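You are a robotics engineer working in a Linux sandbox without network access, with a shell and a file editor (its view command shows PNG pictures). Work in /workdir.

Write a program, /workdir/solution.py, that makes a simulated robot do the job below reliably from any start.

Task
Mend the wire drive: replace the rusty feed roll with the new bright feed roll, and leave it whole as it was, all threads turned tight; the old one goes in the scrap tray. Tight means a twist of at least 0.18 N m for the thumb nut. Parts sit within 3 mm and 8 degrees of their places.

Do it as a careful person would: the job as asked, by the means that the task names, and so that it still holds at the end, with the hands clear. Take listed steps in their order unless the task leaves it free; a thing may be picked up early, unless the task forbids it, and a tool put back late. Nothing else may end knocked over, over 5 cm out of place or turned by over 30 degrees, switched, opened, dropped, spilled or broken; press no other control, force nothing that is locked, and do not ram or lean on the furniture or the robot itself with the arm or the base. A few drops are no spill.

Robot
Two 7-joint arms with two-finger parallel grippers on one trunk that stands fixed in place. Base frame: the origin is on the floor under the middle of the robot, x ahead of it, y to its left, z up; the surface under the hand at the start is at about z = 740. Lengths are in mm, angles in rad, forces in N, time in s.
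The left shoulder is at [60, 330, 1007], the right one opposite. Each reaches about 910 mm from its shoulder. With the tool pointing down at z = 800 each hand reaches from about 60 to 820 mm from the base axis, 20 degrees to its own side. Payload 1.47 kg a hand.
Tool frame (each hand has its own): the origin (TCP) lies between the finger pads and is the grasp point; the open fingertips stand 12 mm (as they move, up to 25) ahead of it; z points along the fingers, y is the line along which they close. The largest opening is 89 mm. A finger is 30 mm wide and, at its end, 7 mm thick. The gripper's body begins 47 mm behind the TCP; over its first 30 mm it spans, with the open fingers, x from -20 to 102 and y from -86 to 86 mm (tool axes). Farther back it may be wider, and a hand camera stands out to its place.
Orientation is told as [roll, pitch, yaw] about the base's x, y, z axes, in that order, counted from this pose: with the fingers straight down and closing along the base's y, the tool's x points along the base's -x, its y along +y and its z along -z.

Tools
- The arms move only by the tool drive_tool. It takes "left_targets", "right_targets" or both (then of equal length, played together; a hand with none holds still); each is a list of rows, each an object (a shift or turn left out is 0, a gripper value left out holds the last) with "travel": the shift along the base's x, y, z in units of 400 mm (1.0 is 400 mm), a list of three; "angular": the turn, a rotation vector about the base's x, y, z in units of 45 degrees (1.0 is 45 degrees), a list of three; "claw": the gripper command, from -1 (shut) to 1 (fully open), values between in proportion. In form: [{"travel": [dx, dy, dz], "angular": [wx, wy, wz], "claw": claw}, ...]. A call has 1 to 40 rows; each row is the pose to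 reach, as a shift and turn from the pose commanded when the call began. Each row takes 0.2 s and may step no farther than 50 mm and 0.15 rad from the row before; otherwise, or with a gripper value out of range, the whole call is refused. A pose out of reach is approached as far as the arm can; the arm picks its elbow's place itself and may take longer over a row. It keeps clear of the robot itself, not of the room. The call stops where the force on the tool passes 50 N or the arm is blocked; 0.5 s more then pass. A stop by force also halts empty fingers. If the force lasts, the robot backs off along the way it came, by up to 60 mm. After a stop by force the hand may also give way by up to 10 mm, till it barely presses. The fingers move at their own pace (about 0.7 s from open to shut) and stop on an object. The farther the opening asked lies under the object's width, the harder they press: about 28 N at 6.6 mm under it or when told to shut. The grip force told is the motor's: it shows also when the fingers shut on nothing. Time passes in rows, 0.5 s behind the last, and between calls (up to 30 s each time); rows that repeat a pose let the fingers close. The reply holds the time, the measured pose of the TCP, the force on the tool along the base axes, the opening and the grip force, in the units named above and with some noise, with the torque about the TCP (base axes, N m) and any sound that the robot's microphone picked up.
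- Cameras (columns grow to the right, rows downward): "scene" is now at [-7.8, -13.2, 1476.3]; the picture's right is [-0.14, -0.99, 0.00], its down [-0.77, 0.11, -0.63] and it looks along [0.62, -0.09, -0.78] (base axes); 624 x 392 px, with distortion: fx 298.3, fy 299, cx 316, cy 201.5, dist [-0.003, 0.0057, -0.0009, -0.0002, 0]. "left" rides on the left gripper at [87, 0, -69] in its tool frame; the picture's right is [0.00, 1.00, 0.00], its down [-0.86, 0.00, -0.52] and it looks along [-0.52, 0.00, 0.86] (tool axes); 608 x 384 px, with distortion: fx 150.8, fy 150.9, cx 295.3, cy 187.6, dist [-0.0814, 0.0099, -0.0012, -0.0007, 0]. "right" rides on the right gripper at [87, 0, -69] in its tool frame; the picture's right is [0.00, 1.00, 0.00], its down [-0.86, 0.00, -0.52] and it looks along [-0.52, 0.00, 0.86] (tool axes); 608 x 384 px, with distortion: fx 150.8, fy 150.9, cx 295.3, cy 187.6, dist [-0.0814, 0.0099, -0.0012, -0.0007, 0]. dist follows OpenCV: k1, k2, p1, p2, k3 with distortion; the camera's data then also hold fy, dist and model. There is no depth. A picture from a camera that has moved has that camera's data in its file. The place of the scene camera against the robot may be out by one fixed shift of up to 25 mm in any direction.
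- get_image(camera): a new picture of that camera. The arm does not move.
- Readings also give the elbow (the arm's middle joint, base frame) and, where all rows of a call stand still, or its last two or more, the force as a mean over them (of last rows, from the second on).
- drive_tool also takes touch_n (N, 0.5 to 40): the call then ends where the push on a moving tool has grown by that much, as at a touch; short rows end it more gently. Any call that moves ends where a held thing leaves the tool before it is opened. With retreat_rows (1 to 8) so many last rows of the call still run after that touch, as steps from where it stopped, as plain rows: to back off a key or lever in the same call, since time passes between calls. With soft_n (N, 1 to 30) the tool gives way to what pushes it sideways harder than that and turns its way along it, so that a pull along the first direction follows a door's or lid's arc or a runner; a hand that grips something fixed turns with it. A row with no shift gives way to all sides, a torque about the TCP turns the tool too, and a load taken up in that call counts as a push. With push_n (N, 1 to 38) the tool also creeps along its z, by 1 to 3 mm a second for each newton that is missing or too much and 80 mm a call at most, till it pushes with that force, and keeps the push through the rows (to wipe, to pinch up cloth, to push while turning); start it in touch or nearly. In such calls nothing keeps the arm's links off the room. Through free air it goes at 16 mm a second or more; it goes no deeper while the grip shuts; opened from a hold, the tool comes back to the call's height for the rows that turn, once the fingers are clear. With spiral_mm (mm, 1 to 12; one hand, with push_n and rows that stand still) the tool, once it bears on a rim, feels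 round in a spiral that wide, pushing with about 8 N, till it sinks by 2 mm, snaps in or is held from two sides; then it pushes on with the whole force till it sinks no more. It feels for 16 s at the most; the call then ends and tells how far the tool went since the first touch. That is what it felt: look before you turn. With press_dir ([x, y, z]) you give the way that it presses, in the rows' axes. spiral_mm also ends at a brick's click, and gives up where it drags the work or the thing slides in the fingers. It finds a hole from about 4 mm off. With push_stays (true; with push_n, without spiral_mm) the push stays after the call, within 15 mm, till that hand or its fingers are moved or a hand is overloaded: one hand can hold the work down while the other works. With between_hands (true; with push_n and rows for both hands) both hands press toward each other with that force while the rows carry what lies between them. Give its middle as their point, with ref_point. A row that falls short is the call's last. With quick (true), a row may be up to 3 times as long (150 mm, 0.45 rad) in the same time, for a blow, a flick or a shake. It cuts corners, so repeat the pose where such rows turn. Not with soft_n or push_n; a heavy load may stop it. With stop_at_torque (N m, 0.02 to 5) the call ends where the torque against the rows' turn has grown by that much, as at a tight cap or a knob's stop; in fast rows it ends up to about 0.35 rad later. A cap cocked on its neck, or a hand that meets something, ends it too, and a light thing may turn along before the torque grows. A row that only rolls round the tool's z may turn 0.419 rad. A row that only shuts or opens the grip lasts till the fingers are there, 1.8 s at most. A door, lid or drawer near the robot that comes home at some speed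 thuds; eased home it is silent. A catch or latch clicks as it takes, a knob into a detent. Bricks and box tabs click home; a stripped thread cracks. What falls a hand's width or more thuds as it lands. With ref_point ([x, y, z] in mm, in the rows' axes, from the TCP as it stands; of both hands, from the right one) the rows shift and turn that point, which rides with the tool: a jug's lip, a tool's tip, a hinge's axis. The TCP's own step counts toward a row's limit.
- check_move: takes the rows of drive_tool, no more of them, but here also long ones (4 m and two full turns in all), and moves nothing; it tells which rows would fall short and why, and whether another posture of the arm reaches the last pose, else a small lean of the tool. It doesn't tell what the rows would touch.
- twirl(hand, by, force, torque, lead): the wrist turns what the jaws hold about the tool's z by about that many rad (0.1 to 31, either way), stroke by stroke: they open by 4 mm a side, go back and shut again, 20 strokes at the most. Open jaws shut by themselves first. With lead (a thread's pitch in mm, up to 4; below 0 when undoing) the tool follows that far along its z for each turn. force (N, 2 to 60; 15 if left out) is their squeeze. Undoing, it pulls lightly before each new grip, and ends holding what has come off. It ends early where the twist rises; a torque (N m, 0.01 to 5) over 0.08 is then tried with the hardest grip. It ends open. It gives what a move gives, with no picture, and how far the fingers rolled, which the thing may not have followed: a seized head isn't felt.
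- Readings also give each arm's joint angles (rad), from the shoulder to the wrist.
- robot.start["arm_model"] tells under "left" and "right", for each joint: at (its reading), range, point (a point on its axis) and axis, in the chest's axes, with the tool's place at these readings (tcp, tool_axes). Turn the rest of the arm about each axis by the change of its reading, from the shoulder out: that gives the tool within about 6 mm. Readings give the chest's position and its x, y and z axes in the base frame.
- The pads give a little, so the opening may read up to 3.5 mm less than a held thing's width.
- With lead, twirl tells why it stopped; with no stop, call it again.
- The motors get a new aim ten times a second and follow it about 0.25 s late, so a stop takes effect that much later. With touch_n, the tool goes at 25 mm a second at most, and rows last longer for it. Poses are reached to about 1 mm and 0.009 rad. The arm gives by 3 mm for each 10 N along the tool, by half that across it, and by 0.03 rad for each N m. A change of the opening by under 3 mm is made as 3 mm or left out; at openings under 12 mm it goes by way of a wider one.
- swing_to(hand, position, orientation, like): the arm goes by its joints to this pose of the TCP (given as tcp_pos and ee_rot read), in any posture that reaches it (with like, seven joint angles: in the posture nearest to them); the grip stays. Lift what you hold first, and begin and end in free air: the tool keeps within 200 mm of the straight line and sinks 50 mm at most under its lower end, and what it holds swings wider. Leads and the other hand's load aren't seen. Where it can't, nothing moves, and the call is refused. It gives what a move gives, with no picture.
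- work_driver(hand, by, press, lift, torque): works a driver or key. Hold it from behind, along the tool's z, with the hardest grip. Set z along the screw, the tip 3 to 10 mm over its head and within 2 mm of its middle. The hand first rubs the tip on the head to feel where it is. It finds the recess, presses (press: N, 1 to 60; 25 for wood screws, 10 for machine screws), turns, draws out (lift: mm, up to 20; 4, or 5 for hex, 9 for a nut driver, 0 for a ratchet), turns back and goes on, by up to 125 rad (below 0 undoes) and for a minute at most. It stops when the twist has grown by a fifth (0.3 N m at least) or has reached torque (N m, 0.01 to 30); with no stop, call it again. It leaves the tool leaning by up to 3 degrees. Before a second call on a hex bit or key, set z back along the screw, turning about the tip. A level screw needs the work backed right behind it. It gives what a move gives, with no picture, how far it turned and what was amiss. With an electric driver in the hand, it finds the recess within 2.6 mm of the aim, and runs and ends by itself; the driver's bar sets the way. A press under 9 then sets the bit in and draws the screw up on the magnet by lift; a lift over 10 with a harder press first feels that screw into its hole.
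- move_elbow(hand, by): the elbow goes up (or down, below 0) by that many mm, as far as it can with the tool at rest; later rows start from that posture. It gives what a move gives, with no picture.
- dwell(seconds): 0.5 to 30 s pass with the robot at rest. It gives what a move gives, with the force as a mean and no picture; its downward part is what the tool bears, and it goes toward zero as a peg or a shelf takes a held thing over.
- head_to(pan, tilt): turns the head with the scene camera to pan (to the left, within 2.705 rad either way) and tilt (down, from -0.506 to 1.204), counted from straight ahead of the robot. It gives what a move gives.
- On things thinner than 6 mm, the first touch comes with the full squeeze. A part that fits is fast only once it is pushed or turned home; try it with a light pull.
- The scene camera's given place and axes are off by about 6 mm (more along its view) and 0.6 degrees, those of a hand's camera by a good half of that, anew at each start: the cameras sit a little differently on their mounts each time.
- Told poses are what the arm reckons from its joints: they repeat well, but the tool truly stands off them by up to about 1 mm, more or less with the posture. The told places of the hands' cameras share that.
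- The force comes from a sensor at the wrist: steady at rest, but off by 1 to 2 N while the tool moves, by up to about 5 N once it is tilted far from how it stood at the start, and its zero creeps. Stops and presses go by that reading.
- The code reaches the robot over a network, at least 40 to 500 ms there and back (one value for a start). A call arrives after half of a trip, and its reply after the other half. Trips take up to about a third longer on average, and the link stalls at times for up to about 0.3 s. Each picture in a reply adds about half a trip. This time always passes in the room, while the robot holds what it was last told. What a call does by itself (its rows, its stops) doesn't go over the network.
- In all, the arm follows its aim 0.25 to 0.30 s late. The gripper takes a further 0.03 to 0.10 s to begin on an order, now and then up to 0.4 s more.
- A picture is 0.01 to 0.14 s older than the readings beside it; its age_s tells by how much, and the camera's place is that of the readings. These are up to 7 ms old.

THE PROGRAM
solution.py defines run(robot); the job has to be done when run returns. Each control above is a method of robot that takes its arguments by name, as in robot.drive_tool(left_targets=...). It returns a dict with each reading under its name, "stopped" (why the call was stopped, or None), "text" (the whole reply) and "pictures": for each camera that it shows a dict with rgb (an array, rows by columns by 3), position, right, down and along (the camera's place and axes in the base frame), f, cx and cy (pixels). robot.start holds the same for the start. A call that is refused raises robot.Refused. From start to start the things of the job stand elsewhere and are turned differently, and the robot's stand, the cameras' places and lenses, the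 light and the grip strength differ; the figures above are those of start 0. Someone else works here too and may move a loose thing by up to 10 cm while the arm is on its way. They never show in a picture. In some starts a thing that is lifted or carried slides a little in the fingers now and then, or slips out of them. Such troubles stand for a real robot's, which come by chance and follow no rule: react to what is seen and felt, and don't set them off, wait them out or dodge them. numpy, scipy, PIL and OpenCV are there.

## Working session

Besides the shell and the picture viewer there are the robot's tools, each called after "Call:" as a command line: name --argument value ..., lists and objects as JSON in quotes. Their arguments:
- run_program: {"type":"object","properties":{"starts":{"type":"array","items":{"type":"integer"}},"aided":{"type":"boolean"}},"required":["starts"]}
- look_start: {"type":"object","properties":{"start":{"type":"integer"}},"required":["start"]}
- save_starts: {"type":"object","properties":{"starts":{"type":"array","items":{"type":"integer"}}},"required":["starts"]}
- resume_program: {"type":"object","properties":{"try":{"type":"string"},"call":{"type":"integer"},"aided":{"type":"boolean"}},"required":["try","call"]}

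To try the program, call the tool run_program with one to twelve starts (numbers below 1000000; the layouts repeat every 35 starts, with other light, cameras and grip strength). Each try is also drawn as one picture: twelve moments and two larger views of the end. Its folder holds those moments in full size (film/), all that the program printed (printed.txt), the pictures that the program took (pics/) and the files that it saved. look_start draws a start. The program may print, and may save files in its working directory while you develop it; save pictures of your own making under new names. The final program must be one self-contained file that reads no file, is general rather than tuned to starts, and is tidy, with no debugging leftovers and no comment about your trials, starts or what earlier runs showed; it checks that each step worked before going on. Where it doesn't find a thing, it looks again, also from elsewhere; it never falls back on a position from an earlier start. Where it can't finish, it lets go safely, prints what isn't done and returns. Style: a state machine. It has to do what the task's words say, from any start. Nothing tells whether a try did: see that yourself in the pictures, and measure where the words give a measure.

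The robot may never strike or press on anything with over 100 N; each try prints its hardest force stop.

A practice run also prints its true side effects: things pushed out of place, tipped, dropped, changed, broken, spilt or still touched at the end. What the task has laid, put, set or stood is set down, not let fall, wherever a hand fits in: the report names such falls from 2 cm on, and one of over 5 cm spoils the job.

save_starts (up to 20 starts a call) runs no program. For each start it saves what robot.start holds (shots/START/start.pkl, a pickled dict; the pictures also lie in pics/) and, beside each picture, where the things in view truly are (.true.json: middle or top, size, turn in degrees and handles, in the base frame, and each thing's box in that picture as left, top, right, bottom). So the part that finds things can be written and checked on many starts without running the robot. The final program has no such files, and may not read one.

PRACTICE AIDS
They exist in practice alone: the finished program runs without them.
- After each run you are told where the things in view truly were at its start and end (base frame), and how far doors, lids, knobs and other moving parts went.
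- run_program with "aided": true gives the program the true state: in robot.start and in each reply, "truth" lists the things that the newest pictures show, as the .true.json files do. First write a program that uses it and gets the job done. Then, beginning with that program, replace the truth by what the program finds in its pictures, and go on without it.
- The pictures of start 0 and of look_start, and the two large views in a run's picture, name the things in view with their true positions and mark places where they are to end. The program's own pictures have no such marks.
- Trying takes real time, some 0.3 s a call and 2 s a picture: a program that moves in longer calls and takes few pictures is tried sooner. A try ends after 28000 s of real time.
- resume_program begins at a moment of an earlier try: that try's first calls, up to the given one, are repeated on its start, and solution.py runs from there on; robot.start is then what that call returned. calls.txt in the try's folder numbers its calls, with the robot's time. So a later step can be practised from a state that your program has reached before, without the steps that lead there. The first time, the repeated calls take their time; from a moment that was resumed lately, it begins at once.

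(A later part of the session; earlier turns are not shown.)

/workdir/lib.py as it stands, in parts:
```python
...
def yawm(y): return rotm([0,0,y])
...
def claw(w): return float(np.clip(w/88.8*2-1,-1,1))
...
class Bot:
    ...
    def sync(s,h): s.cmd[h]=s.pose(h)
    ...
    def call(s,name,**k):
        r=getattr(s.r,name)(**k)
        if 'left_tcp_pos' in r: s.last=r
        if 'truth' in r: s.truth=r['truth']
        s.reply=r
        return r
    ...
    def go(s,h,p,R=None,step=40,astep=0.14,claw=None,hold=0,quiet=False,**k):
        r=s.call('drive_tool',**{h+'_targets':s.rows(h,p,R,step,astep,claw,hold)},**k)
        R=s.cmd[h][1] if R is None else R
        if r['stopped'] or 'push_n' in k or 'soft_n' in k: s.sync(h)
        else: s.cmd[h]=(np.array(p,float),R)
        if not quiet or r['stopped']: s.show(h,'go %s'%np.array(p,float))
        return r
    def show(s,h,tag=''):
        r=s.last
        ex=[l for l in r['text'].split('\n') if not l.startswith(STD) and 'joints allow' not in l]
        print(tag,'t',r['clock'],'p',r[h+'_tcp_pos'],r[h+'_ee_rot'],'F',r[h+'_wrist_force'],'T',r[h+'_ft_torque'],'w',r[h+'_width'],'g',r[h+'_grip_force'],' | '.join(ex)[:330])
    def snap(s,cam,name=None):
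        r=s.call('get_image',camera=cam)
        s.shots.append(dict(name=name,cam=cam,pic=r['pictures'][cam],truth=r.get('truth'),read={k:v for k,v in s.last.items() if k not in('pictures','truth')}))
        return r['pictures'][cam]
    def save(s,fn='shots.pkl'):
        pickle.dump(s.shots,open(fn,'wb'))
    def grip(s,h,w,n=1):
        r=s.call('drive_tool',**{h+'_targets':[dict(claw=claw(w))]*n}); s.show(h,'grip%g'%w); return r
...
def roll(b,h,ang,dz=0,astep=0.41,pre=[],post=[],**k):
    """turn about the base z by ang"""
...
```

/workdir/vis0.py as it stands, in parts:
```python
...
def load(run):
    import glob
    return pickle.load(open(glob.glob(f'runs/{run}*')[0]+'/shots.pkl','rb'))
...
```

View /workdir/v/a.png

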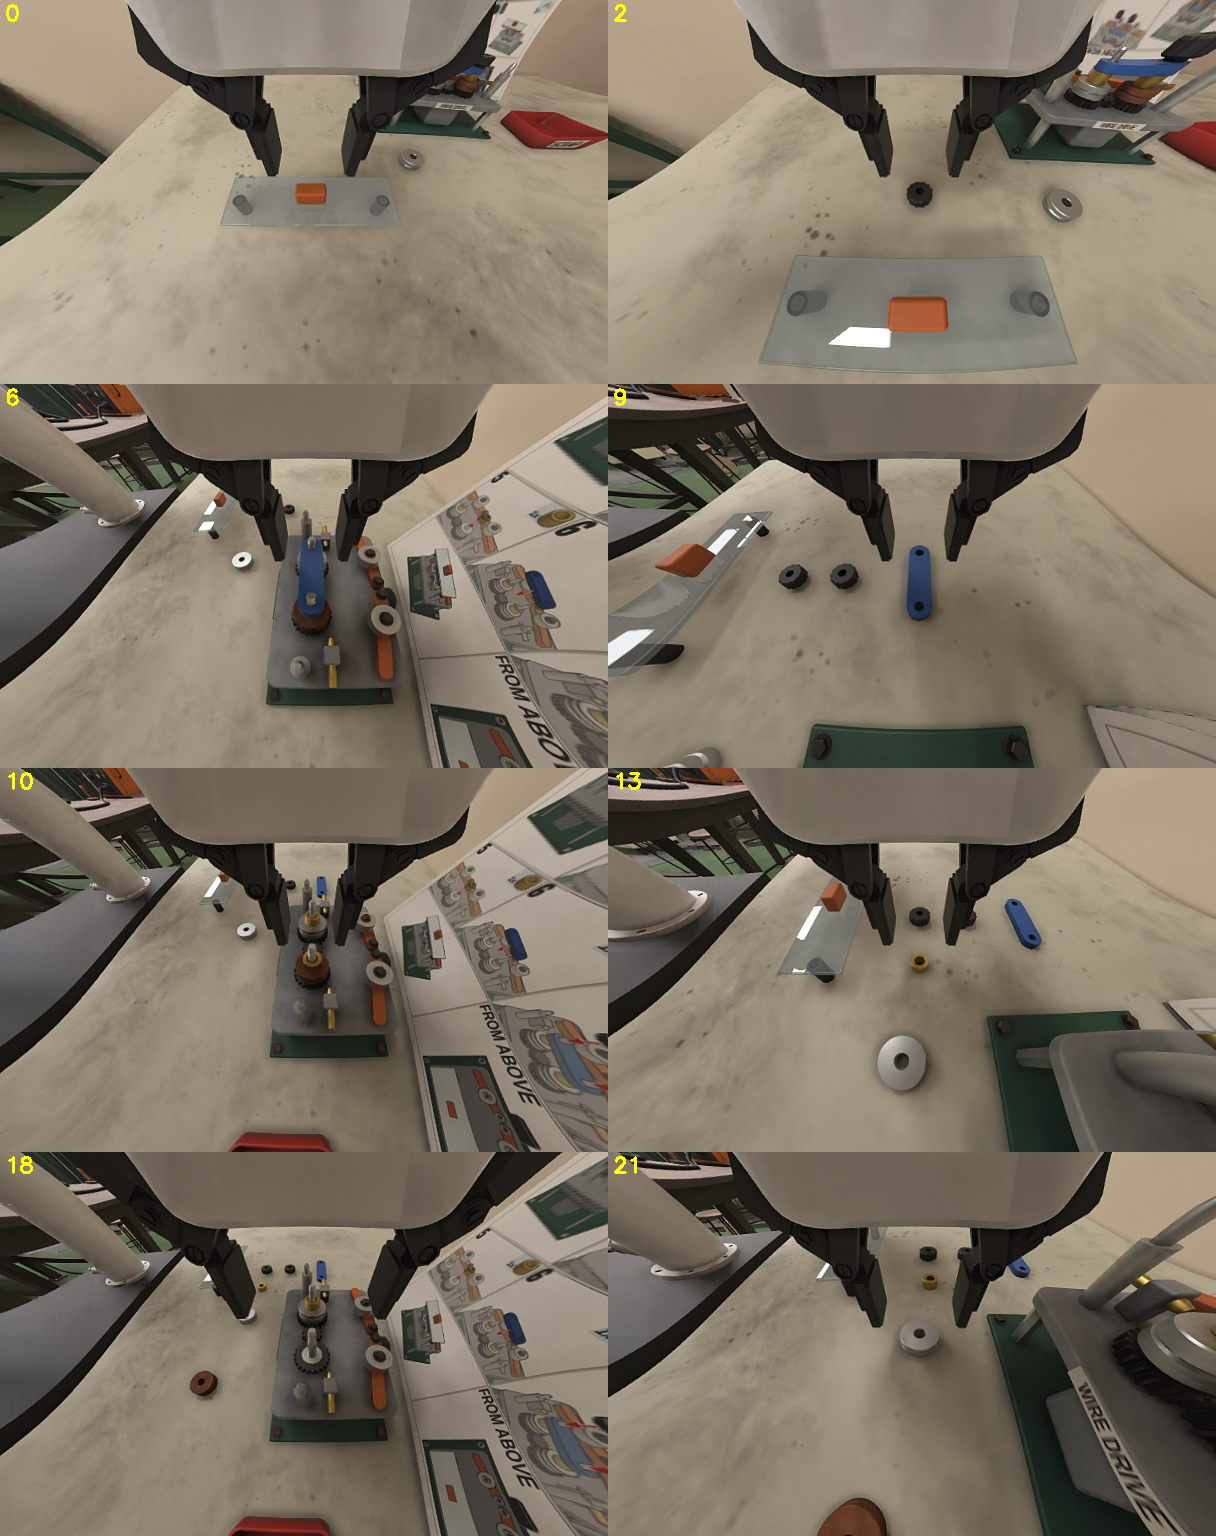

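```bash
cd /workdir && cat > solution.py <<'E'
import sys; sys.path.insert(0,'/workdir')
from lib import *
def run(robot):
    b=Bot(robot)
    T={o['name']:o for o in robot.start['truth']}
    LIKE=[1.4,-0.6,-0.8,2.1,-0.4,1.55,-1.2]
    for h,s in (('left',1),('right',-1)):
        b.call('swing_to',hand=h,position=[330,320*s,1080],orientation=[0,0,s*np.pi/2],like=LIKE); b.sync(h); b.show(h,'swing')
    b.snap('scene','scene')
    tr=b.truth
    m=np.array([o for o in tr if o['name']=='axle bridge'][0]['centre'][:2])
    roll_=np.array([o for o in tr if o['name'].startswith('bright') and o['centre'][2]<760][0]['centre'][:2])
    h,s=('left',1) if m[1]>=0 else ('right',-1)
    b.go(h,[m[0]-70,m[1]+15*s,960],yawm(0)); b.snap(h,'first')
    b.go(h,[m[0]-8,m[1],930]); b.snap(h,'v0')
    for k in range(3):
        roll(b,h,s*np.pi/2); b.snap(h,'v%d'%(k+1))
    roll(b,h,-s*np.pi)
    b.go(h,[m[0]-8,m[1],930],yawm(s*np.pi/2),claw=claw(36))
    b.go(h,[m[0]-8,m[1],898.5],touch_n=5)
    b.grip(h,0)
    b.go(h,[m[0]-8,m[1],930],step=5); b.snap(h,'held')
    r=b.go(h,[m[0]-8,m[1],890],step=3,touch_n=4); print(r['text'])
    for n in (8,16,25):
        r=b.go(h,b.cmd[h][0],hold=3,push_n=n)
        if 'heard' in r['text']: break
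    b.snap(h,'back'); b.tr('guard')
    b.grip(h,36)
    b.go(h,[m[0]-8,m[1],930],claw=1)
    b.go(h,[450,250*s,960])
    b.go(h,[330,320*s,1080])
    for g,t in (('left',1),('right',-1)):
        if np.hypot(*(roll_-[60,330*t]))<690:
            b.go(g,[*roll_,940],yawm(t*np.pi/2)); b.snap(g,'roll_high')
            b.go(g,[*roll_,870]); b.snap(g,'roll_low')
            b.go(g,[*roll_,940]); b.go(g,[330,320*t,1080])
            break
    tray=m+[-30,-260]
    if np.hypot(*(tray-[60,-330]))<690:
        b.go('right',[*tray,900],yawm(-np.pi/2)); b.snap('right','tray')
    b.save()
E
```

```text
(no output)
```

Call:
run_program --starts '[1,3,10,14,19,24,25,33]' --aided true

```text
start 1: the program ran to its end; ended at 63 s after 36 calls; force stops 0; side effects: none; picture: runs/014_start1/film.png
truly, at the start (base frame, mm): bright feed roll middle [668.0, 133.0, 817.0], turned -90.0 degrees; bright feed roll middle [485.0, 234.0, 747.0], turned 111.0 degrees; axle bridge middle [668.0, 100.0, 841.0], turned -90.0 degrees; thumb nut middle [668.0, 133.0, 853.0], turned -90.0 degrees; thumb nut middle [668.0, 67.0, 853.0], turned -90.0 degrees; finger guard middle [660.0, 100.0, 865.0], turned -90.0 degrees; rusty feed roll middle [668.0, 67.0, 817.0], turned -90.0 degrees; scrap top [638.0, -160.0, 744.0], turned -90.0 degrees; scrap tray middle [638.0, -160.0, 755.0], turned -90.0 degrees
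truly, at the end (base frame, mm): bright feed roll middle [668.0, 133.0, 817.0], turned -90.0 degrees; brass spacer middle [668.0, 133.0, 830.0], turned -90.0 degrees; bright feed roll middle [485.0, 234.0, 747.0], turned 111.0 degrees; axle bridge middle [668.0, 100.0, 841.0], turned -90.0 degrees; thumb nut middle [668.0, 133.0, 853.0], turned -90.0 degrees; thumb nut middle [668.0, 67.0, 853.0], turned -90.0 degrees; finger guard middle [660.0, 100.0, 865.0], turned -90.0 degrees; rusty feed roll middle [668.0, 67.0, 817.0], turned -90.0 degrees; scrap top [638.0, -160.0, 744.0], turned -90.0 degrees; scrap tray middle [638.0, -160.0, 755.0], turned -90.0 degrees; leaflet middle [914.0, 100.0, 873.0], turned -89.0 degrees
[0.0, 0.0, 1.574]
left_wrist_force: [-0.5, 0.2, 0.5]
left_ft_torque: [-0.04, -0.08, 0.01]
left_width: 16.0
left_grip_force: 28.1
left_joint angles: [2.82, -1.079, -1.848, 1.244, -1.018, 1.492, -0.737]
left_elbow: [327.0, 366.0, 1133.2]
right_tcp_pos: [330.1, -320.1, 1080.1]
right_ee_rot: [0.005, 0.003, -1.569]
right_wrist_force: [-0.4, 0.2, 0.2]
right_ft_torque: [-0.04, -0.07, -0.01]
right_width: 89.0
right_grip_force: 0.0
right_joint angles: [1.028, -0.942, -0.569, 2.292, -0.454, 1.689, -0.965]
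right_elbow: [-24.9, -524.9, 1215.0]
left joints allow a turn about the tool's z of: [2.269, -4.014]
chest position: [-0.0, -0.1, 1006.9]
chest axes: [[1.0, 0.0, 0.0], [0.0, 1.0, 0.0], [0.0, 0.0, 1.0]]
head pan, tilt: [0.03, 0.852]
stopped in row 13 (left hand): the force on the tool changed by as much as was asked; the commanded pose now lies on the row's line, as far along as the tool got
go [660.   99.5 899.7] t 37.2 p [660.3, 99.3, 899.6] [0.0, 0.0, 1.574] F [-1.6, 1.4, 7.5] T [0.03, 0.07, 0.0] w 16.0 g 27.6 
go [660.3  99.3 899.6] t 39.0 p [660.5, 99.2, 899.5] [-0.002, 0.0, 1.572] F [-4.0, 3.6, 14.7] T [0.1, 0.23, -0.06] w 16.0 g 27.9 
go [660.5  99.2 899.5] t 40.8 p [660.1, 99.9, 898.4] [-0.003, 0.0, 1.572] F [-7.4, 5.5, 23.5] T [0.3, 0.23, -0.09] w 16.0 g 28.1 heard: snap
   T finger guard [660.0, 100.0, 865.0] -90.0 0 [840.0, 890.0]
grip36 t 43.8 p [660.0, 99.9, 898.3] [-0.003, 0.0, 1.572] F [-0.1, 0.1, 0.1] T [-0.01, -0.01, 0.0] w 35.8 g 0.1 
go [660. 100. 930.] t 45.6 p [660.0, 99.4, 914.3] [0.002, 0.0, 1.573] F [-0.1, 0.0, 0.1] T [0.0, -0.02, 0.0] w 89.0 g 0.2 
go [450. 250. 960.] t 48.0 p [449.0, 249.3, 943.6] [-0.002, 0.002, 1.573] F [-0.8, 0.0, -0.1] T [-0.01, -0.09, 0.01] w 89.0 g 0.1 
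go [ 330.  320. 1080.] t 50.0 p [330.0, 319.9, 1063.8] [-0.003, 0.002, 1.574] F [0.1, 0.2, 0.4] T [-0.02, 0.01, 0.02] w 89.0 g 0.1 
go [485. 234. 940.] t 52.3 p [485.3, 234.0, 923.4] [0.007, -0.004, 1.572] F [0.1, -0.2, -0.4] T [0.03, 0.0, 0.01] w 89.0 g 0.1 
go [485. 234. 870.] t 54.6 p [484.8, 233.9, 853.9] [0.004, 0.0, 1.574] F [0.0, 0.3, 0.1] T [-0.05, 0.0, 0.02] w 89.0 g 0.1 
go [485. 234. 940.] t 56.9 p [484.7, 234.0, 923.5] [0.002, 0.0, 1.573] F [-0.3, 0.4, -0.2] T [-0.05, -0.05, 0.02] w 89.0 g 0.0 
go [ 330.  320. 1080.] t 59.1 p [329.4, 320.0, 1063.7] [-0.002, 0.002, 1.572] F [-0.1, 0.6, 0.3] T [-0.08, 0.0, 0.01] w 89.0 g 0.1 
go [ 638. -160.  900.] t 62.2 p [637.9, -159.3, 900.5] [-0.005, -0.002, -1.569] F [-0.3, 0.6, 0.8] T [-0.09, -0.07, 0.0] w 89.0 g 0.0

start 3: the program ran to its end; ended at 53 s after 36 calls; force stops 0; side effects: none; picture: runs/014_start3/film.png
truly, at the start (base frame, mm): bright feed roll middle [668.0, -17.0, 817.0], turned -90.0 degrees; bright feed roll middle [528.0, -116.0, 747.0], turned -73.0 degrees; axle bridge middle [668.0, -50.0, 841.0], turned -90.0 degrees; thumb nut middle [668.0, -17.0, 853.0], turned -90.0 degrees; thumb nut middle [668.0, -83.0, 853.0], turned -90.0 degrees; finger guard middle [660.0, -50.0, 865.0], turned -90.0 degrees; rusty feed roll middle [668.0, -83.0, 817.0], turned -90.0 degrees; scrap top [638.0, -310.0, 744.0], turned -90.0 degrees
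truly, at the end (base frame, mm): bright feed roll middle [668.0, -17.0, 817.0], turned -90.0 degrees; bright feed roll middle [528.0, -116.0, 747.0], turned -73.0 degrees; brass spacer middle [668.0, -83.0, 830.0], turned -90.0 degrees; axle bridge middle [668.0, -50.0, 841.0], turned -90.0 degrees; thumb nut middle [668.0, -17.0, 853.0], turned -90.0 degrees; thumb nut middle [668.0, -83.0, 853.0], turned -90.0 degrees; finger guard middle [660.0, -50.0, 865.0], turned -90.0 degrees; rusty feed roll middle [668.0, -83.0, 817.0], turned -90.0 degrees; scrap top [638.0, -310.0, 744.0], turned -90.0 degrees; scrap tray middle [638.0, -310.0, 755.0], turned -90.0 degrees
t_ft_torque: [0.01, -0.02, 0.0]
left_width: 88.8
left_grip_force: 0.1
left_joint angles: [1.031, -0.937, -0.571, 2.288, -0.456, 1.695, -0.96]
left_elbow: [-22.9, 525.0, 1216.1]
right_tcp_pos: [660.1, -49.3, 899.4]
right_ee_rot: [-0.003, -0.005, -1.567]
right_wrist_force: [-0.5, 0.5, 0.6]
right_ft_torque: [-0.05, -0.02, 0.0]
right_width: 16.0
right_grip_force: 27.8
right_joint angles: [2.978, -1.176, -1.782, 1.079, -1.126, 1.588, -0.698]
right_elbow: [339.0, -324.1, 1109.0]
right joints allow a turn about the tool's z of: [3.84, -2.269]
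chest position: [0.0, -0.1, 1006.9]
chest axes: [[1.0, 0.0, 0.0], [0.0, 1.0, 0.0], [0.0, 0.0, 1.0]]
head pan, tilt: [-0.103, 0.834]
stopped in row 13 (right hand): the force on the tool changed by as much as was asked; the commanded pose now lies on the row's line, as far along as the tool got
go [660.1 -49.3 899.4] t 29.6 p [660.2, -49.2, 899.3] [-0.003, -0.005, -1.567] F [-1.5, -0.8, 7.5] T [-0.11, 0.1, 0.01] w 16.0 g 27.7 
go [660.2 -49.2 899.3] t 31.1 p [660.3, -48.9, 899.2] [-0.003, -0.005, -1.569] F [-3.6, -2.6, 15.9] T [-0.22, 0.2, 0.04] w 16.0 g 27.6 
go [660.3 -48.9 899.2] t 32.6 p [659.6, -49.3, 898.1] [0.002, -0.005, -1.569] F [-8.4, -5.4, 23.4] T [-0.27, 0.22, 0.03] w 16.0 g 27.3 heard: snap
   T finger guard [660.0, -50.0, 865.0] -90.0 0 [840.0, 890.0]
grip36 t 34.8 p [659.6, -49.4, 898.1] [0.0, -0.005, -1.567] F [-0.1, 0.2, 0.1] T [-0.04, -0.02, 0.0] w 36.0 g 0.2 
go [660. -50. 930.] t 35.6 p [660.7, -49.9, 914.2] [-0.002, -0.005, -1.567] F [-0.5, 0.2, -0.2] T [-0.04, -0.07, 0.0] w 88.8 g 0.1 
go [ 450. -250.  960.] t 38.0 p [450.3, -249.7, 944.0] [0.003, -0.005, -1.567] F [-0.7, 0.4, 0.0] T [-0.07, -0.09, 0.0] w 88.8 g 0.1 
go [ 330. -320. 1080.] t 39.7 p [331.3, -320.4, 1064.1] [0.004, -0.003, -1.569] F [-0.2, 0.2, 0.3] T [-0.03, -0.03, -0.01] w 88.8 g 0.0 
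go [ 528. -116.  940.] t 43.8 p [527.8, -115.5, 941.1] [0.0, -0.004, 1.573] F [-0.1, 0.2, -0.4] T [-0.01, -0.01, -0.01] w 88.8 g 0.1 
go [ 528. -116.  870.] t 46.0 p [527.7, -116.7, 871.0] [0.0, -0.002, 1.573] F [-0.1, -0.1, -0.3] T [0.02, -0.02, 0.01] w 88.8 g 0.2 
go [ 528. -116.  940.] t 47.3 p [527.7, -116.3, 939.3] [0.0, -0.004, 1.573] F [-0.3, 0.3, -1.0] T [-0.03, -0.04, 0.01] w 88.8 g 0.1 
go [ 330.  320. 1080.] t 50.6 p [329.4, 319.6, 1079.5] [-0.003, 0.0, 1.571] F [-0.3, -0.2, -0.4] T [0.04, -0.03, 0.0] w 88.8 g 0.0 
go [ 638. -310.  900.] t 53.1 p [638.8, -310.6, 883.5] [-0.005, 0.0, -1.569] F [-0.4, 0.3, 0.0] T [-0.05, -0.07, 0.0] w 88.8 g 0.1

start 10: the program ran to its end; ended at 52 s after 36 calls; force stops 0; side effects: none; picture: runs/014_start10/film.png
truly, at the start (base frame, mm): bright feed roll middle [668.0, -67.0, 817.0], turned -90.0 degrees; bright feed roll middle [675.0, 124.0, 747.0], turned -139.0 degrees; axle bridge middle [668.0, -100.0, 841.0], turned -90.0 degrees; thumb nut middle [668.0, -67.0, 853.0], turned -90.0 degrees; thumb nut middle [668.0, -133.0, 853.0], turned -90.0 degrees; finger guard middle [660.0, -100.0, 865.0], turned -90.0 degrees; rusty feed roll middle [668.0, -133.0, 817.0], turned -90.0 degrees; scrap top [638.0, -360.0, 744.0], turned -90.0 degrees
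truly, at the end (base frame, mm): bright feed roll middle [668.0, -67.0, 817.0], turned -90.0 degrees; bright feed roll middle [675.0, 124.0, 747.0], turned -139.0 degrees; axle bridge middle [668.0, -100.0, 841.0], turned -90.0 degrees; thumb nut middle [668.0, -67.0, 853.0], turned -90.0 degrees; thumb nut middle [668.0, -133.0, 853.0], turned -90.0 degrees; finger guard middle [660.0, -100.0, 865.0], turned -90.0 degrees; rusty feed roll middle [668.0, -133.0, 817.0], turned -90.0 degrees; scrap top [638.0, -360.0, 744.0], turned -90.0 degrees; scrap tray middle [638.0, -360.0, 755.0], turned -90.0 degrees; leaflet middle [902.0, -110.0, 873.0], turned -85.0 degrees
 [0.0, 0.3, -0.2]
left_ft_torque: [-0.04, 0.0, 0.0]
left_width: 88.9
left_grip_force: 0.0
left_joint angles: [1.033, -0.941, -0.574, 2.288, -0.456, 1.695, -0.963]
left_elbow: [-23.0, 526.2, 1215.0]
right_tcp_pos: [660.0, -99.3, 899.6]
right_ee_rot: [0.007, -0.002, -1.569]
right_wrist_force: [-0.3, 0.2, 0.2]
right_ft_torque: [-0.04, -0.07, 0.0]
right_width: 16.1
right_grip_force: 28.4
right_joint angles: [2.819, -1.07, -1.859, 1.255, -1.011, 1.48, -0.74]
right_elbow: [326.1, -366.1, 1135.0]
right joints allow a turn about the tool's z of: [4.014, -2.269]
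chest position: [-0.1, -0.0, 1007.1]
chest axes: [[1.0, 0.0, 0.0], [0.0, 1.0, 0.0], [0.0, 0.0, 1.0]]
head pan, tilt: [-0.148, 0.775]
stopped in row 13 (right hand): the force on the tool changed by as much as was asked; the commanded pose now lies on the row's line, as far along as the tool got
go [660.  -99.3 899.6] t 29.4 p [660.2, -99.0, 899.5] [0.007, -0.002, -1.569] F [-1.4, -1.3, 7.4] T [-0.07, 0.07, 0.0] w 16.1 g 27.8 
go [660.2 -99.  899.5] t 30.9 p [660.2, -99.0, 899.4] [0.009, -0.002, -1.571] F [-1.0, -1.3, 15.3] T [-0.21, 0.22, 0.01] w 16.1 g 28.0 
go [660.2 -99.  899.4] t 32.3 p [659.9, -99.2, 898.5] [0.009, -0.002, -1.571] F [-7.9, -6.1, 23.4] T [-0.22, 0.13, 0.04] w 16.1 g 27.8 heard: snap
   T finger guard [660.0, -100.0, 865.0] -90.0 0 [840.0, 890.0]
grip36 t 34.7 p [659.9, -99.2, 898.5] [0.007, -0.002, -1.571] F [-0.4, 0.1, -0.1] T [-0.01, -0.05, 0.01] w 36.0 g 0.1 
go [ 660. -100.  930.] t 36.2 p [659.5, -100.3, 913.2] [0.005, 0.0, -1.573] F [-0.2, 0.1, -0.2] T [-0.01, -0.03, 0.0] w 88.9 g 0.0 
go [ 450. -250.  960.] t 38.3 p [449.0, -250.3, 943.5] [0.009, -0.002, -1.571] F [-0.1, -0.1, -0.3] T [0.0, -0.02, 0.0] w 88.9 g 0.0 
go [ 330. -320. 1080.] t 40.0 p [329.1, -320.0, 1063.2] [0.006, -0.005, -1.573] F [-0.2, -0.2, -0.1] T [0.02, -0.02, 0.0] w 88.9 g 0.1 
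go [675. 124. 940.] t 43.7 p [674.6, 123.3, 940.3] [0.0, 0.002, 1.569] F [0.1, 0.0, -0.4] T [-0.01, 0.01, 0.0] w 88.9 g 0.0 
go [675. 124. 870.] t 45.2 p [674.3, 123.6, 870.5] [0.002, 0.002, 1.569] F [0.5, -0.2, -0.7] T [0.04, 0.08, 0.01] w 88.9 g 0.0 
go [675. 124. 940.] t 46.5 p [674.7, 123.8, 940.1] [0.002, 0.002, 1.569] F [0.3, -0.2, -0.5] T [0.01, 0.05, 0.0] w 88.9 g 0.1 
go [ 330.  320. 1080.] t 49.6 p [329.4, 319.5, 1080.3] [0.0, 0.004, 1.569] F [0.3, -0.1, -0.3] T [0.02, 0.04, 0.0] w 88.9 g 0.0 
go [ 638. -360.  900.] t 52.1 p [638.0, -359.9, 883.7] [-0.011, 0.002, -1.572] F [0.0, 0.1, 0.2] T [-0.02, -0.03, 0.0] w 88.9 g 0.0

start 14: the program ran to its end; ended at 41 s after 30 calls; force stops 0; side effects: none; picture: runs/014_start14/film.png
truly, at the start (base frame, mm): bright feed roll middle [668.0, -17.0, 817.0], turned -90.0 degrees; bright feed roll middle [756.0, 187.0, 747.0], turned -41.0 degrees; axle bridge middle [668.0, -50.0, 841.0], turned -90.0 degrees; thumb nut middle [668.0, -17.0, 853.0], turned -90.0 degrees; thumb nut middle [668.0, -83.0, 853.0], turned -90.0 degrees; finger guard middle [660.0, -50.0, 865.0], turned -90.0 degrees; rusty feed roll middle [668.0, -83.0, 817.0], turned -90.0 degrees; scrap top [638.0, -310.0, 744.0], turned -90.0 degrees; scrap tray middle [638.0, -310.0, 755.0], turned -90.0 degrees
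truly, at the end (base frame, mm): bright feed roll middle [668.0, -17.0, 817.0], turned -90.0 degrees; bright feed roll middle [756.0, 187.0, 747.0], turned -41.0 degrees; axle bridge middle [668.0, -50.0, 841.0], turned -90.0 degrees; thumb nut middle [668.0, -17.0, 853.0], turned -90.0 degrees; thumb nut middle [668.0, -83.0, 853.0], turned -90.0 degrees; finger guard middle [660.0, -50.0, 865.0], turned -90.0 degrees; rusty feed roll middle [668.0, -83.0, 817.0], turned -90.0 degrees; scrap top [638.0, -310.0, 744.0], turned -90.0 degrees; scrap tray middle [638.0, -310.0, 755.0], turned -90.0 degrees; leaflet middle [902.0, -11.0, 873.0], turned -91.0 degrees
] t 23.5 p [660.2, -50.1, 930.2] [-0.002, 0.002, -1.569] F [-0.2, 0.2, -0.8] T [-0.01, -0.03, 0.01] w 16.0 g 27.9 heard: pop
go [660. -50. 890.] t 27.0 p [660.0, -50.2, 899.4] [-0.003, 0.002, -1.569] F [-0.2, 0.2, 0.6] T [-0.01, 0.0, -0.01] w 16.0 g 27.8 stopped in row 13 (right hand): the force on the tool changed by as much as was asked; the commanded pose now lies on the row's line, as far along as the tool got
clock: 27.0
left_tcp_pos: [330.0, 319.9, 1080.2]
left_ee_rot: [-0.001, -0.002, 1.571]
left_wrist_force: [0.2, -0.1, -0.1]
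left_ft_torque: [0.0, 0.03, 0.0]
left_width: 88.8
left_grip_force: 0.0
left_joint angles: [1.031, -0.939, -0.571, 2.29, -0.457, 1.695, -0.962]
left_elbow: [-23.9, 524.9, 1216.1]
right_tcp_pos: [660.0, -50.2, 899.4]
right_ee_rot: [-0.003, 0.002, -1.569]
right_wrist_force: [-0.2, 0.2, 0.6]
right_ft_torque: [-0.01, 0.0, -0.01]
right_width: 16.0
right_grip_force: 27.8
right_joint angles: [2.965, -1.18, -1.773, 1.091, -1.129, 1.583, -0.695]
right_elbow: [340.0, -327.0, 1109.0]
right joints allow a turn about the tool's z of: [3.84, -2.269]
chest position: [-0.2, 0.2, 1006.9]
chest axes: [[1.0, 0.0, 0.0], [0.0, 1.0, 0.0], [0.0, 0.0, 1.0]]
head pan, tilt: [-0.148, 0.789]
stopped in row 13 (right hand): the force on the tool changed by as much as was asked; the commanded pose now lies on the row's line, as far along as the tool got
go [660.  -50.2 899.4] t 28.4 p [660.1, -50.0, 899.3] [-0.002, 0.002, -1.569] F [-1.0, -0.7, 7.3] T [-0.1, 0.12, 0.01] w 16.0 g 27.4 
go [660.1 -50.  899.3] t 29.9 p [660.3, -49.7, 899.2] [-0.002, 0.002, -1.569] F [-3.0, -2.5, 15.5] T [-0.18, 0.24, 0.02] w 16.0 g 28.0 
go [660.3 -49.7 899.2] t 31.4 p [659.6, -49.8, 898.1] [0.002, 0.002, -1.571] F [-6.0, -4.2, 22.8] T [-0.29, 0.27, 0.01] w 16.0 g 27.8 heard: snap
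   T finger guard [660.0, -50.0, 865.0] -90.0 0 [840.0, 890.0]
grip36 t 33.6 p [659.6, -49.8, 898.1] [0.002, 0.002, -1.571] F [0.1, 0.0, 0.3] T [0.02, 0.0, 0.01] w 36.1 g 0.0 
go [660. -50. 930.] t 34.5 p [660.3, -50.8, 913.4] [-0.002, 0.002, -1.571] F [0.1, 0.2, -0.3] T [-0.03, 0.01, -0.01] w 88.8 g 0.0 
go [ 450. -250.  960.] t 36.9 p [450.2, -250.1, 943.4] [0.002, 0.002, -1.571] F [0.1, -0.1, -0.2] T [0.02, 0.03, 0.01] w 88.8 g 0.0 
go [ 330. -320. 1080.] t 38.5 p [330.7, -320.1, 1063.8] [0.005, 0.003, -1.571] F [0.3, 0.3, -0.3] T [-0.02, 0.06, 0.01] w 88.8 g 0.1 
go [ 638. -310.  900.] t 41.0 p [637.7, -310.6, 883.1] [-0.005, -0.004, -1.569] F [0.1, -0.1, 0.4] T [0.05, 0.01, 0.02] w 88.8 g 0.1

start 19: the program ran to its end; ended at 47 s after 36 calls; force stops 0; side effects: none; picture: runs/014_start19/film.png
truly, at the start (base frame, mm): bright feed roll middle [618.0, 33.0, 817.0], turned -90.0 degrees; bright feed roll middle [525.0, 244.0, 747.0], turned 134.0 degrees; axle bridge middle [618.0, 0.0, 841.0], turned -90.0 degrees; thumb nut middle [618.0, 33.0, 853.0], turned -90.0 degrees; thumb nut middle [618.0, -33.0, 853.0], turned -90.0 degrees; finger guard middle [610.0, 0.0, 865.0], turned -90.0 degrees; rusty feed roll middle [618.0, -33.0, 817.0], turned -90.0 degrees; scrap top [588.0, -260.0, 744.0], turned -90.0 degrees
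truly, at the end (base frame, mm): bright feed roll middle [618.0, 33.0, 817.0], turned -90.0 degrees; bright feed roll middle [525.0, 244.0, 747.0], turned 134.0 degrees; axle bridge middle [618.0, 0.0, 841.0], turned -90.0 degrees; thumb nut middle [618.0, 33.0, 853.0], turned -90.0 degrees; thumb nut middle [618.0, -33.0, 853.0], turned -90.0 degrees; finger guard middle [610.0, 0.0, 865.0], turned -90.0 degrees; rusty feed roll middle [618.0, -33.0, 817.0], turned -90.0 degrees; scrap top [588.0, -260.0, 744.0], turned -90.0 degrees; scrap tray middle [588.0, -260.0, 755.0], turned -90.0 degrees; leaflet middle [844.0, -12.0, 873.0], turned -99.0 degrees
_rot: [0.003, 0.0, 1.567]
left_wrist_force: [-0.5, -0.3, 0.4]
left_ft_torque: [0.01, -0.07, 0.01]
left_width: 16.1
left_grip_force: 28.0
left_joint angles: [2.976, -1.166, -1.724, 1.232, -1.134, 1.571, -0.539]
left_elbow: [336.9, 324.1, 1114.8]
right_tcp_pos: [329.4, -319.8, 1079.8]
right_ee_rot: [0.003, 0.002, -1.571]
right_wrist_force: [0.2, 0.0, 0.0]
right_ft_torque: [0.01, 0.03, 0.01]
right_width: 88.8
right_grip_force: 0.0
right_joint angles: [1.028, -0.942, -0.569, 2.293, -0.454, 1.689, -0.963]
right_elbow: [-25.0, -524.9, 1215.0]
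left joints allow a turn about the tool's z of: [2.443, -3.665]
chest position: [0.0, 0.1, 1007.1]
chest axes: [[1.0, 0.0, 0.0], [0.0, 1.0, 0.0], [0.0, 0.0, 1.0]]
head pan, tilt: [0.017, 0.836]
stopped in row 13 (left hand): the force on the tool changed by as much as was asked; the commanded pose now lies on the row's line, as far along as the tool got
go [610.4  -0.4 900.2] t 27.9 p [610.5, -0.6, 900.1] [0.003, 0.0, 1.567] F [-1.5, 1.1, 7.6] T [0.13, 0.04, 0.01] w 16.1 g 28.1 
go [610.5  -0.6 900.1] t 29.4 p [610.5, -0.9, 900.0] [0.003, 0.0, 1.569] F [-3.6, 3.9, 16.8] T [0.26, 0.19, -0.03] w 16.1 g 27.7 
go [610.5  -0.9 900. ] t 30.8 p [609.9, -0.5, 899.2] [-0.002, 0.0, 1.569] F [-5.2, 6.1, 23.6] T [0.31, 0.19, -0.02] w 16.1 g 28.4 heard: snap
   T finger guard [610.0, 0.0, 865.0] -90.0 0 [840.0, 890.0]
grip36 t 32.8 p [609.8, -0.5, 899.1] [-0.002, 0.0, 1.569] F [-0.2, 0.1, -0.1] T [-0.03, -0.04, 0.0] w 36.0 g 0.1 
go [610.   0. 930.] t 34.2 p [610.4, 0.1, 913.6] [0.007, 0.002, 1.571] F [0.0, -0.1, -0.3] T [0.0, 0.0, 0.01] w 88.8 g 0.1 
go [450. 250. 960.] t 36.4 p [449.9, 250.2, 944.1] [0.002, 0.002, 1.571] F [0.3, 0.0, -0.2] T [-0.01, 0.02, 0.01] w 88.8 g 0.0 
go [ 330.  320. 1080.] t 38.1 p [330.0, 320.8, 1063.4] [0.002, 0.002, 1.571] F [0.0, 0.3, -0.2] T [-0.05, -0.01, 0.02] w 88.8 g 0.1 
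go [525. 244. 940.] t 40.1 p [525.0, 244.6, 923.1] [0.01, -0.002, 1.571] F [0.2, -0.2, -0.1] T [0.02, 0.02, 0.01] w 88.8 g 0.2 
go [525. 244. 870.] t 41.4 p [524.8, 244.4, 853.1] [0.007, 0.0, 1.571] F [0.3, -0.1, -0.1] T [0.01, 0.04, 0.01] w 88.8 g 0.1 
go [525. 244. 940.] t 42.6 p [524.8, 244.7, 923.2] [0.005, 0.0, 1.571] F [0.4, -0.2, -0.4] T [0.03, 0.04, 0.01] w 88.8 g 0.0 
go [ 330.  320. 1080.] t 44.7 p [329.9, 320.1, 1063.2] [0.002, 0.0, 1.571] F [0.5, -0.4, 0.2] T [0.04, 0.07, 0.03] w 88.8 g 0.0 
go [ 588. -260.  900.] t 47.2 p [588.0, -260.2, 900.2] [0.0, 0.002, -1.569] F [-0.1, 0.1, -0.3] T [-0.03, -0.01, 0.0] w 88.8 g 0.0

start 24: the program ran to its end; ended at 54 s after 36 calls; force stops 0; side effects: none; picture: runs/014_start24/film.png
truly, at the start (base frame, mm): bright feed roll middle [668.0, 83.0, 817.0], turned -90.0 degrees; bright feed roll middle [585.0, 99.0, 747.0], turned -179.0 degrees; axle bridge middle [668.0, 50.0, 841.0], turned -90.0 degrees; thumb nut middle [668.0, 83.0, 853.0], turned -90.0 degrees; thumb nut middle [668.0, 17.0, 853.0], turned -90.0 degrees; finger guard middle [660.0, 50.0, 865.0], turned -90.0 degrees; rusty feed roll middle [668.0, 17.0, 817.0], turned -90.0 degrees; scrap top [638.0, -210.0, 744.0], turned -90.0 degrees
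truly, at the end (base frame, mm): bright feed roll middle [668.0, 83.0, 817.0], turned -90.0 degrees; brass spacer middle [668.0, 83.0, 830.0], turned -90.0 degrees; bright feed roll middle [585.0, 99.0, 747.0], turned -179.0 degrees; brass spacer middle [668.0, 17.0, 830.0], turned -90.0 degrees; axle bridge middle [668.0, 50.0, 841.0], turned -90.0 degrees; thumb nut middle [668.0, 83.0, 853.0], turned -90.0 degrees; thumb nut middle [668.0, 17.0, 853.0], turned -90.0 degrees; finger guard middle [660.0, 50.0, 865.0], turned -90.0 degrees; rusty feed roll middle [668.0, 17.0, 817.0], turned -90.0 degrees; scrap top [638.0, -210.0, 744.0], turned -90.0 degrees; scrap tray middle [638.0, -210.0, 755.0], turned -90.0 degrees; leaflet middle [907.0, 17.0, 873.0], turned -88.0 degrees
: [0.004, 0.0, 1.574]
left_wrist_force: [-0.1, -0.2, 0.7]
left_ft_torque: [0.03, 0.04, 0.01]
left_width: 15.9
left_grip_force: 27.9
left_joint angles: [2.971, -1.169, -1.787, 1.087, -1.115, 1.58, -0.693]
left_elbow: [338.9, 326.0, 1110.8]
right_tcp_pos: [329.9, -320.1, 1079.7]
right_ee_rot: [0.002, 0.002, -1.567]
right_wrist_force: [0.2, 0.0, -0.6]
right_ft_torque: [0.0, 0.03, -0.03]
right_width: 88.8
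right_grip_force: 0.1
right_joint angles: [1.033, -0.942, -0.571, 2.29, -0.456, 1.693, -0.963]
right_elbow: [-24.0, -526.0, 1215.1]
left joints allow a turn about the tool's z of: [2.269, -3.84]
chest position: [0.0, -0.1, 1007.0]
chest axes: [[1.0, 0.0, 0.0], [0.0, 1.0, 0.0], [0.0, 0.0, 1.0]]
head pan, tilt: [-0.061, 0.815]
stopped in row 13 (left hand): the force on the tool changed by as much as was asked; the commanded pose now lies on the row's line, as far along as the tool got
go [659.8  49.8 899.6] t 31.3 p [659.9, 49.6, 899.5] [0.004, 0.0, 1.574] F [-1.4, 1.0, 7.7] T [0.09, 0.06, -0.02] w 15.9 g 27.6 
go [659.9  49.6 899.5] t 32.8 p [660.1, 49.5, 899.4] [0.004, 0.0, 1.574] F [-2.6, 2.2, 14.6] T [0.21, 0.21, -0.06] w 15.9 g 28.0 
go [660.1  49.5 899.4] t 34.4 p [659.6, 49.9, 898.6] [-0.002, 0.0, 1.573] F [-6.0, 5.6, 23.1] T [0.23, 0.25, -0.09] w 15.9 g 27.5 heard: snap
   T finger guard [660.0, 50.0, 865.0] -90.0 0 [840.0, 890.0]
grip36 t 36.6 p [659.6, 49.9, 898.6] [0.0, 0.0, 1.573] F [-0.1, -0.3, 0.4] T [0.05, -0.03, 0.0] w 35.9 g 0.1 
go [660.  50. 930.] t 38.0 p [660.0, 50.3, 913.8] [0.004, 0.0, 1.571] F [0.1, -0.5, 0.4] T [0.07, 0.01, 0.0] w 88.8 g 0.1 
go [450. 250. 960.] t 40.3 p [450.1, 249.9, 943.3] [-0.002, 0.002, 1.571] F [-0.4, -0.3, 0.0] T [0.05, -0.04, 0.0] w 88.8 g 0.0 
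go [ 330.  320. 1080.] t 42.0 p [330.1, 320.4, 1063.6] [-0.002, 0.002, 1.571] F [-0.4, -0.4, -0.3] T [0.06, -0.05, 0.01] w 88.8 g 0.2 
go [585.  99. 940.] t 44.7 p [585.2, 99.0, 923.8] [0.007, -0.002, 1.573] F [0.2, -0.2, 0.0] T [0.02, 0.0, -0.01] w 88.8 g 0.0 
go [585.  99. 870.] t 46.1 p [595.2, 99.6, 875.8] [-0.058, 0.005, 1.581] F [8.2, 6.3, 31.9] T [0.24, -1.32, 0.09] w 89.2 g 0.1 
go [585.  99. 940.] t 47.6 p [585.1, 98.4, 923.9] [0.004, 0.002, 1.571] F [-0.4, -0.5, 0.2] T [0.07, -0.05, 0.0] w 88.8 g 0.0 
go [ 330.  320. 1080.] t 50.4 p [329.9, 319.6, 1063.2] [-0.002, 0.0, 1.573] F [0.0, -0.5, 0.0] T [0.08, -0.01, 0.01] w 88.8 g 0.1 
go [ 638. -210.  900.] t 53.3 p [637.8, -209.5, 900.2] [-0.002, 0.0, -1.567] F [0.6, 0.8, -0.1] T [-0.12, 0.09, -0.01] w 88.8 g 0.0

start 25: the program ran to its end; ended at 47 s after 36 calls; force stops 0; side effects: none; picture: runs/014_start25/film.png
truly, at the start (base frame, mm): bright feed roll middle [668.0, 183.0, 817.0], turned -90.0 degrees; bright feed roll middle [475.0, 178.0, 747.0], turned 1.0 degrees; axle bridge middle [668.0, 150.0, 841.0], turned -90.0 degrees; thumb nut middle [668.0, 183.0, 853.0], turned -90.0 degrees; thumb nut middle [668.0, 117.0, 853.0], turned -90.0 degrees; finger guard middle [660.0, 150.0, 865.0], turned -90.0 degrees; rusty feed roll middle [668.0, 117.0, 817.0], turned -90.0 degrees; scrap top [638.0, -110.0, 744.0], turned -90.0 degrees
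truly, at the end (base frame, mm): bright feed roll middle [668.0, 183.0, 817.0], turned -90.0 degrees; brass spacer middle [668.0, 183.0, 830.0], turned -90.0 degrees; bright feed roll middle [475.0, 178.0, 747.0], turned 1.0 degrees; brass spacer middle [668.0, 117.0, 830.0], turned -90.0 degrees; axle bridge middle [668.0, 150.0, 841.0], turned -90.0 degrees; thumb nut middle [668.0, 183.0, 853.0], turned -90.0 degrees; thumb nut middle [668.0, 117.0, 853.0], turned -90.0 degrees; finger guard middle [660.0, 150.0, 866.0], turned -90.0 degrees; rusty feed roll middle [668.0, 117.0, 817.0], turned -90.0 degrees; scrap top [638.0, -110.0, 744.0], turned -90.0 degrees; scrap tray middle [638.0, -110.0, 755.0], turned -90.0 degrees; leaflet middle [889.0, 63.0, 873.0], turned -89.0 degrees
, 0.004, 1.572]
left_wrist_force: [-0.9, 0.1, 0.5]
left_ft_torque: [-0.01, -0.05, 0.0]
left_width: 16.1
left_grip_force: 27.2
left_joint angles: [2.683, -1.028, -1.857, 1.349, -0.972, 1.445, -0.796]
left_elbow: [314.1, 399.0, 1145.1]
right_tcp_pos: [330.2, -319.8, 1079.4]
right_ee_rot: [0.003, 0.002, -1.574]
right_wrist_force: [-0.4, 0.2, 0.1]
right_ft_torque: [-0.04, -0.07, -0.01]
right_width: 88.8
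right_grip_force: 0.0
right_joint angles: [1.026, -0.941, -0.569, 2.292, -0.454, 1.689, -0.96]
right_elbow: [-24.9, -525.1, 1215.0]
left joints allow a turn about the tool's z of: [2.269, -4.014]
chest position: [-0.1, -0.0, 1007.2]
chest axes: [[1.0, 0.0, 0.0], [0.0, 1.0, 0.0], [0.0, 0.0, 1.0]]
head pan, tilt: [-0.045, 0.899]
stopped in row 13 (left hand): the force on the tool changed by as much as was asked; the commanded pose now lies on the row's line, as far along as the tool got
go [660.5 150.  899.9] t 27.8 p [660.6, 149.8, 899.8] [0.0, 0.004, 1.572] F [-2.6, 1.5, 7.7] T [0.05, 0.08, -0.01] w 16.1 g 27.6 
go [660.6 149.8 899.8] t 29.2 p [660.6, 149.6, 899.7] [0.0, 0.004, 1.572] F [-5.1, 3.4, 15.1] T [0.1, 0.18, -0.06] w 16.1 g 27.8 
go [660.6 149.6 899.7] t 30.6 p [660.6, 149.5, 899.5] [-0.002, 0.004, 1.572] F [-7.9, 4.3, 23.5] T [0.19, 0.26, -0.05] w 16.1 g 27.6 
   T finger guard [660.0, 150.0, 866.0] -90.0 0 [841.0, 891.0]
grip36 t 32.6 p [660.5, 149.7, 899.9] [0.0, 0.004, 1.572] F [-0.7, 0.0, 0.0] T [0.0, -0.1, 0.0] w 36.1 g 0.1 
go [660. 150. 930.] t 34.0 p [659.7, 150.4, 913.0] [0.0, 0.004, 1.572] F [-0.6, 0.2, 0.1] T [-0.04, -0.08, 0.0] w 88.8 g 0.0 
go [450. 250. 960.] t 35.8 p [449.4, 250.7, 943.4] [-0.004, 0.0, 1.571] F [-0.4, -0.7, 0.7] T [0.13, -0.05, 0.0] w 88.8 g 0.0 
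go [ 330.  320. 1080.] t 37.4 p [329.5, 320.1, 1063.2] [-0.002, 0.002, 1.571] F [-0.5, -0.3, 0.0] T [0.04, -0.08, 0.0] w 88.8 g 0.1 
go [475. 178. 940.] t 39.4 p [475.0, 178.3, 923.3] [0.009, -0.009, 1.572] F [-0.2, -0.3, -0.2] T [0.04, -0.03, 0.0] w 88.8 g 0.1 
go [475. 178. 870.] t 40.5 p [474.6, 178.9, 852.7] [0.007, -0.005, 1.571] F [-0.3, 0.2, -0.3] T [0.0, -0.04, -0.01] w 88.8 g 0.2 
go [475. 178. 940.] t 41.8 p [474.1, 178.5, 923.5] [0.003, -0.007, 1.571] F [-0.6, 0.1, 0.0] T [0.0, -0.09, -0.01] w 88.8 g 0.0 
go [ 330.  320. 1080.] t 43.8 p [329.6, 321.3, 1063.6] [0.0, -0.005, 1.572] F [-0.9, 0.1, 0.0] T [-0.01, -0.14, 0.0] w 88.8 g 0.1 
go [ 638. -110.  900.] t 47.0 p [637.2, -109.6, 899.5] [0.0, -0.004, -1.578] F [-0.3, 0.0, -0.1] T [-0.01, -0.06, 0.0] w 88.8 g 0.0

start 33: the program ran to its end; ended at 49 s after 36 calls; force stops 0; side effects: none; picture: runs/014_start33/film.png
truly, at the start (base frame, mm): bright feed roll middle [618.0, -17.0, 817.0], turned -90.0 degrees; bright feed roll middle [445.0, -163.0, 747.0], turned 11.0 degrees; axle bridge middle [618.0, -50.0, 841.0], turned -90.0 degrees; thumb nut middle [618.0, -17.0, 853.0], turned -90.0 degrees; thumb nut middle [618.0, -83.0, 853.0], turned -90.0 degrees; finger guard middle [610.0, -50.0, 865.0], turned -90.0 degrees; rusty feed roll middle [618.0, -83.0, 817.0], turned -90.0 degrees; scrap top [588.0, -310.0, 744.0], turned -90.0 degrees; scrap tray middle [588.0, -310.0, 755.0], turned -90.0 degrees
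truly, at the end (base frame, mm): bright feed roll middle [618.0, -17.0, 817.0], turned -90.0 degrees; bright feed roll middle [445.0, -163.0, 747.0], turned 11.0 degrees; brass spacer middle [618.0, -83.0, 830.0], turned -90.0 degrees; axle bridge middle [618.0, -50.0, 841.0], turned -90.0 degrees; thumb nut middle [618.0, -17.0, 853.0], turned -90.0 degrees; thumb nut middle [618.0, -83.0, 853.0], turned -90.0 degrees; finger guard middle [610.0, -50.0, 865.0], turned -90.0 degrees; rusty feed roll middle [618.0, -83.0, 817.0], turned -90.0 degrees; scrap top [588.0, -310.0, 744.0], turned -90.0 degrees; scrap tray middle [588.0, -310.0, 755.0], turned -90.0 degrees; leaflet middle [846.0, -124.0, 873.0], turned -98.0 degrees
st_force: [-0.2, -0.3, 0.1]
left_ft_torque: [0.04, -0.03, 0.01]
left_width: 88.8
left_grip_force: 0.1
left_joint angles: [1.028, -0.941, -0.571, 2.29, -0.454, 1.691, -0.965]
left_elbow: [-23.9, 524.9, 1214.9]
right_tcp_pos: [610.1, -50.0, 899.4]
right_ee_rot: [-0.002, 0.0, -1.573]
right_wrist_force: [0.0, 0.1, 0.4]
right_ft_torque: [-0.03, 0.01, 0.0]
right_width: 16.0
right_grip_force: 27.7
right_joint angles: [2.815, -1.066, -1.777, 1.398, -1.037, 1.478, -0.578]
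right_elbow: [324.2, -365.0, 1139.0]
right joints allow a turn about the tool's z of: [3.84, -2.443]
chest position: [0.1, 0.1, 1007.1]
chest axes: [[1.0, 0.0, 0.0], [0.0, 1.0, 0.0], [0.0, 0.0, 1.0]]
head pan, tilt: [-0.22, 0.873]
stopped in row 13 (right hand): the force on the tool changed by as much as was asked; the commanded pose now lies on the row's line, as far along as the tool got
go [610.1 -50.  899.4] t 27.6 p [610.4, -49.8, 899.3] [-0.002, 0.0, -1.573] F [-1.7, -1.5, 7.5] T [-0.11, 0.08, 0.01] w 16.0 g 27.9 
go [610.4 -49.8 899.3] t 29.0 p [610.4, -49.8, 899.2] [0.0, 0.0, -1.573] F [-1.9, -3.6, 14.7] T [-0.21, 0.21, 0.06] w 16.0 g 27.4 
go [610.4 -49.8 899.2] t 30.4 p [610.4, -49.8, 899.0] [0.004, 0.0, -1.573] F [-4.7, -6.6, 23.8] T [-0.29, 0.24, 0.1] w 16.0 g 27.5 
   T finger guard [610.0, -49.0, 866.0] -90.0 0 [841.0, 891.0]
grip36 t 32.4 p [610.2, -50.2, 898.1] [0.002, 0.0, -1.573] F [-0.2, 0.3, 0.0] T [-0.05, -0.03, 0.0] w 36.0 g 0.2 heard: snap
go [610. -50. 930.] t 33.7 p [609.8, -50.4, 913.3] [0.002, 0.002, -1.573] F [0.0, -0.1, -0.1] T [0.01, 0.0, 0.0] w 88.8 g 0.2 
go [ 450. -250.  960.] t 35.9 p [448.9, -249.7, 943.4] [0.0, 0.0, -1.571] F [-0.1, 0.1, -0.1] T [-0.02, 0.0, 0.0] w 88.8 g 0.1 
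go [ 330. -320. 1080.] t 37.5 p [329.0, -320.2, 1063.9] [0.004, 0.002, -1.571] F [-0.5, 0.0, 0.2] T [0.0, -0.06, -0.01] w 88.8 g 0.0 
go [ 445. -163.  940.] t 40.7 p [445.3, -162.7, 940.0] [0.0, 0.002, 1.571] F [-0.1, -0.1, -0.2] T [0.01, -0.03, 0.01] w 88.8 g 0.0 
go [ 445. -163.  870.] t 42.0 p [444.8, -162.4, 869.8] [0.0, 0.003, 1.571] F [-0.1, -0.4, -0.2] T [0.06, -0.02, 0.01] w 88.8 g 0.0 
go [ 445. -163.  940.] t 43.1 p [444.8, -163.3, 939.2] [0.0, 0.003, 1.569] F [-0.4, 0.1, -0.1] T [-0.01, -0.06, 0.0] w 88.8 g 0.0 
go [ 330.  320. 1080.] t 46.3 p [329.6, 320.3, 1079.7] [-0.003, 0.007, 1.569] F [-0.2, -0.1, 0.1] T [0.02, -0.02, 0.0] w 88.8 g 0.1 
go [ 588. -310.  900.] t 48.6 p [586.9, -309.8, 883.4] [-0.007, -0.002, -1.571] F [-0.5, 0.2, -0.1] T [-0.03, -0.05, 0.01] w 88.8 g 0.0
```

```bash
cd /workdir && python3 - <<'E'
from vis0 import *
import glob
ims=[]
for f in sorted(glob.glob('runs/014*/shots.pkl')):
    S=pickle.load(open(f,'rb')); D={s['name']:s for s in S}
    row=[]
    for n in ('scene','first','v2','roll_low'):
        im=D[n]['pic']['rgb'][:,:,::-1] if n in D else np.zeros((384,608,3),np.uint8)
        if n!='scene': im=im[::-1,::-1]
        row.append(cv2.resize(np.ascontiguousarray(im),(456,288),interpolation=cv2.INTER_AREA))
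    ims.append(np.hstack(row))
cv2.imwrite('v/a.png',np.vstack(ims[:4])); cv2.imwrite('v/b.png',np.vstack(ims[4:]))
E
```

```text
(no output)
```

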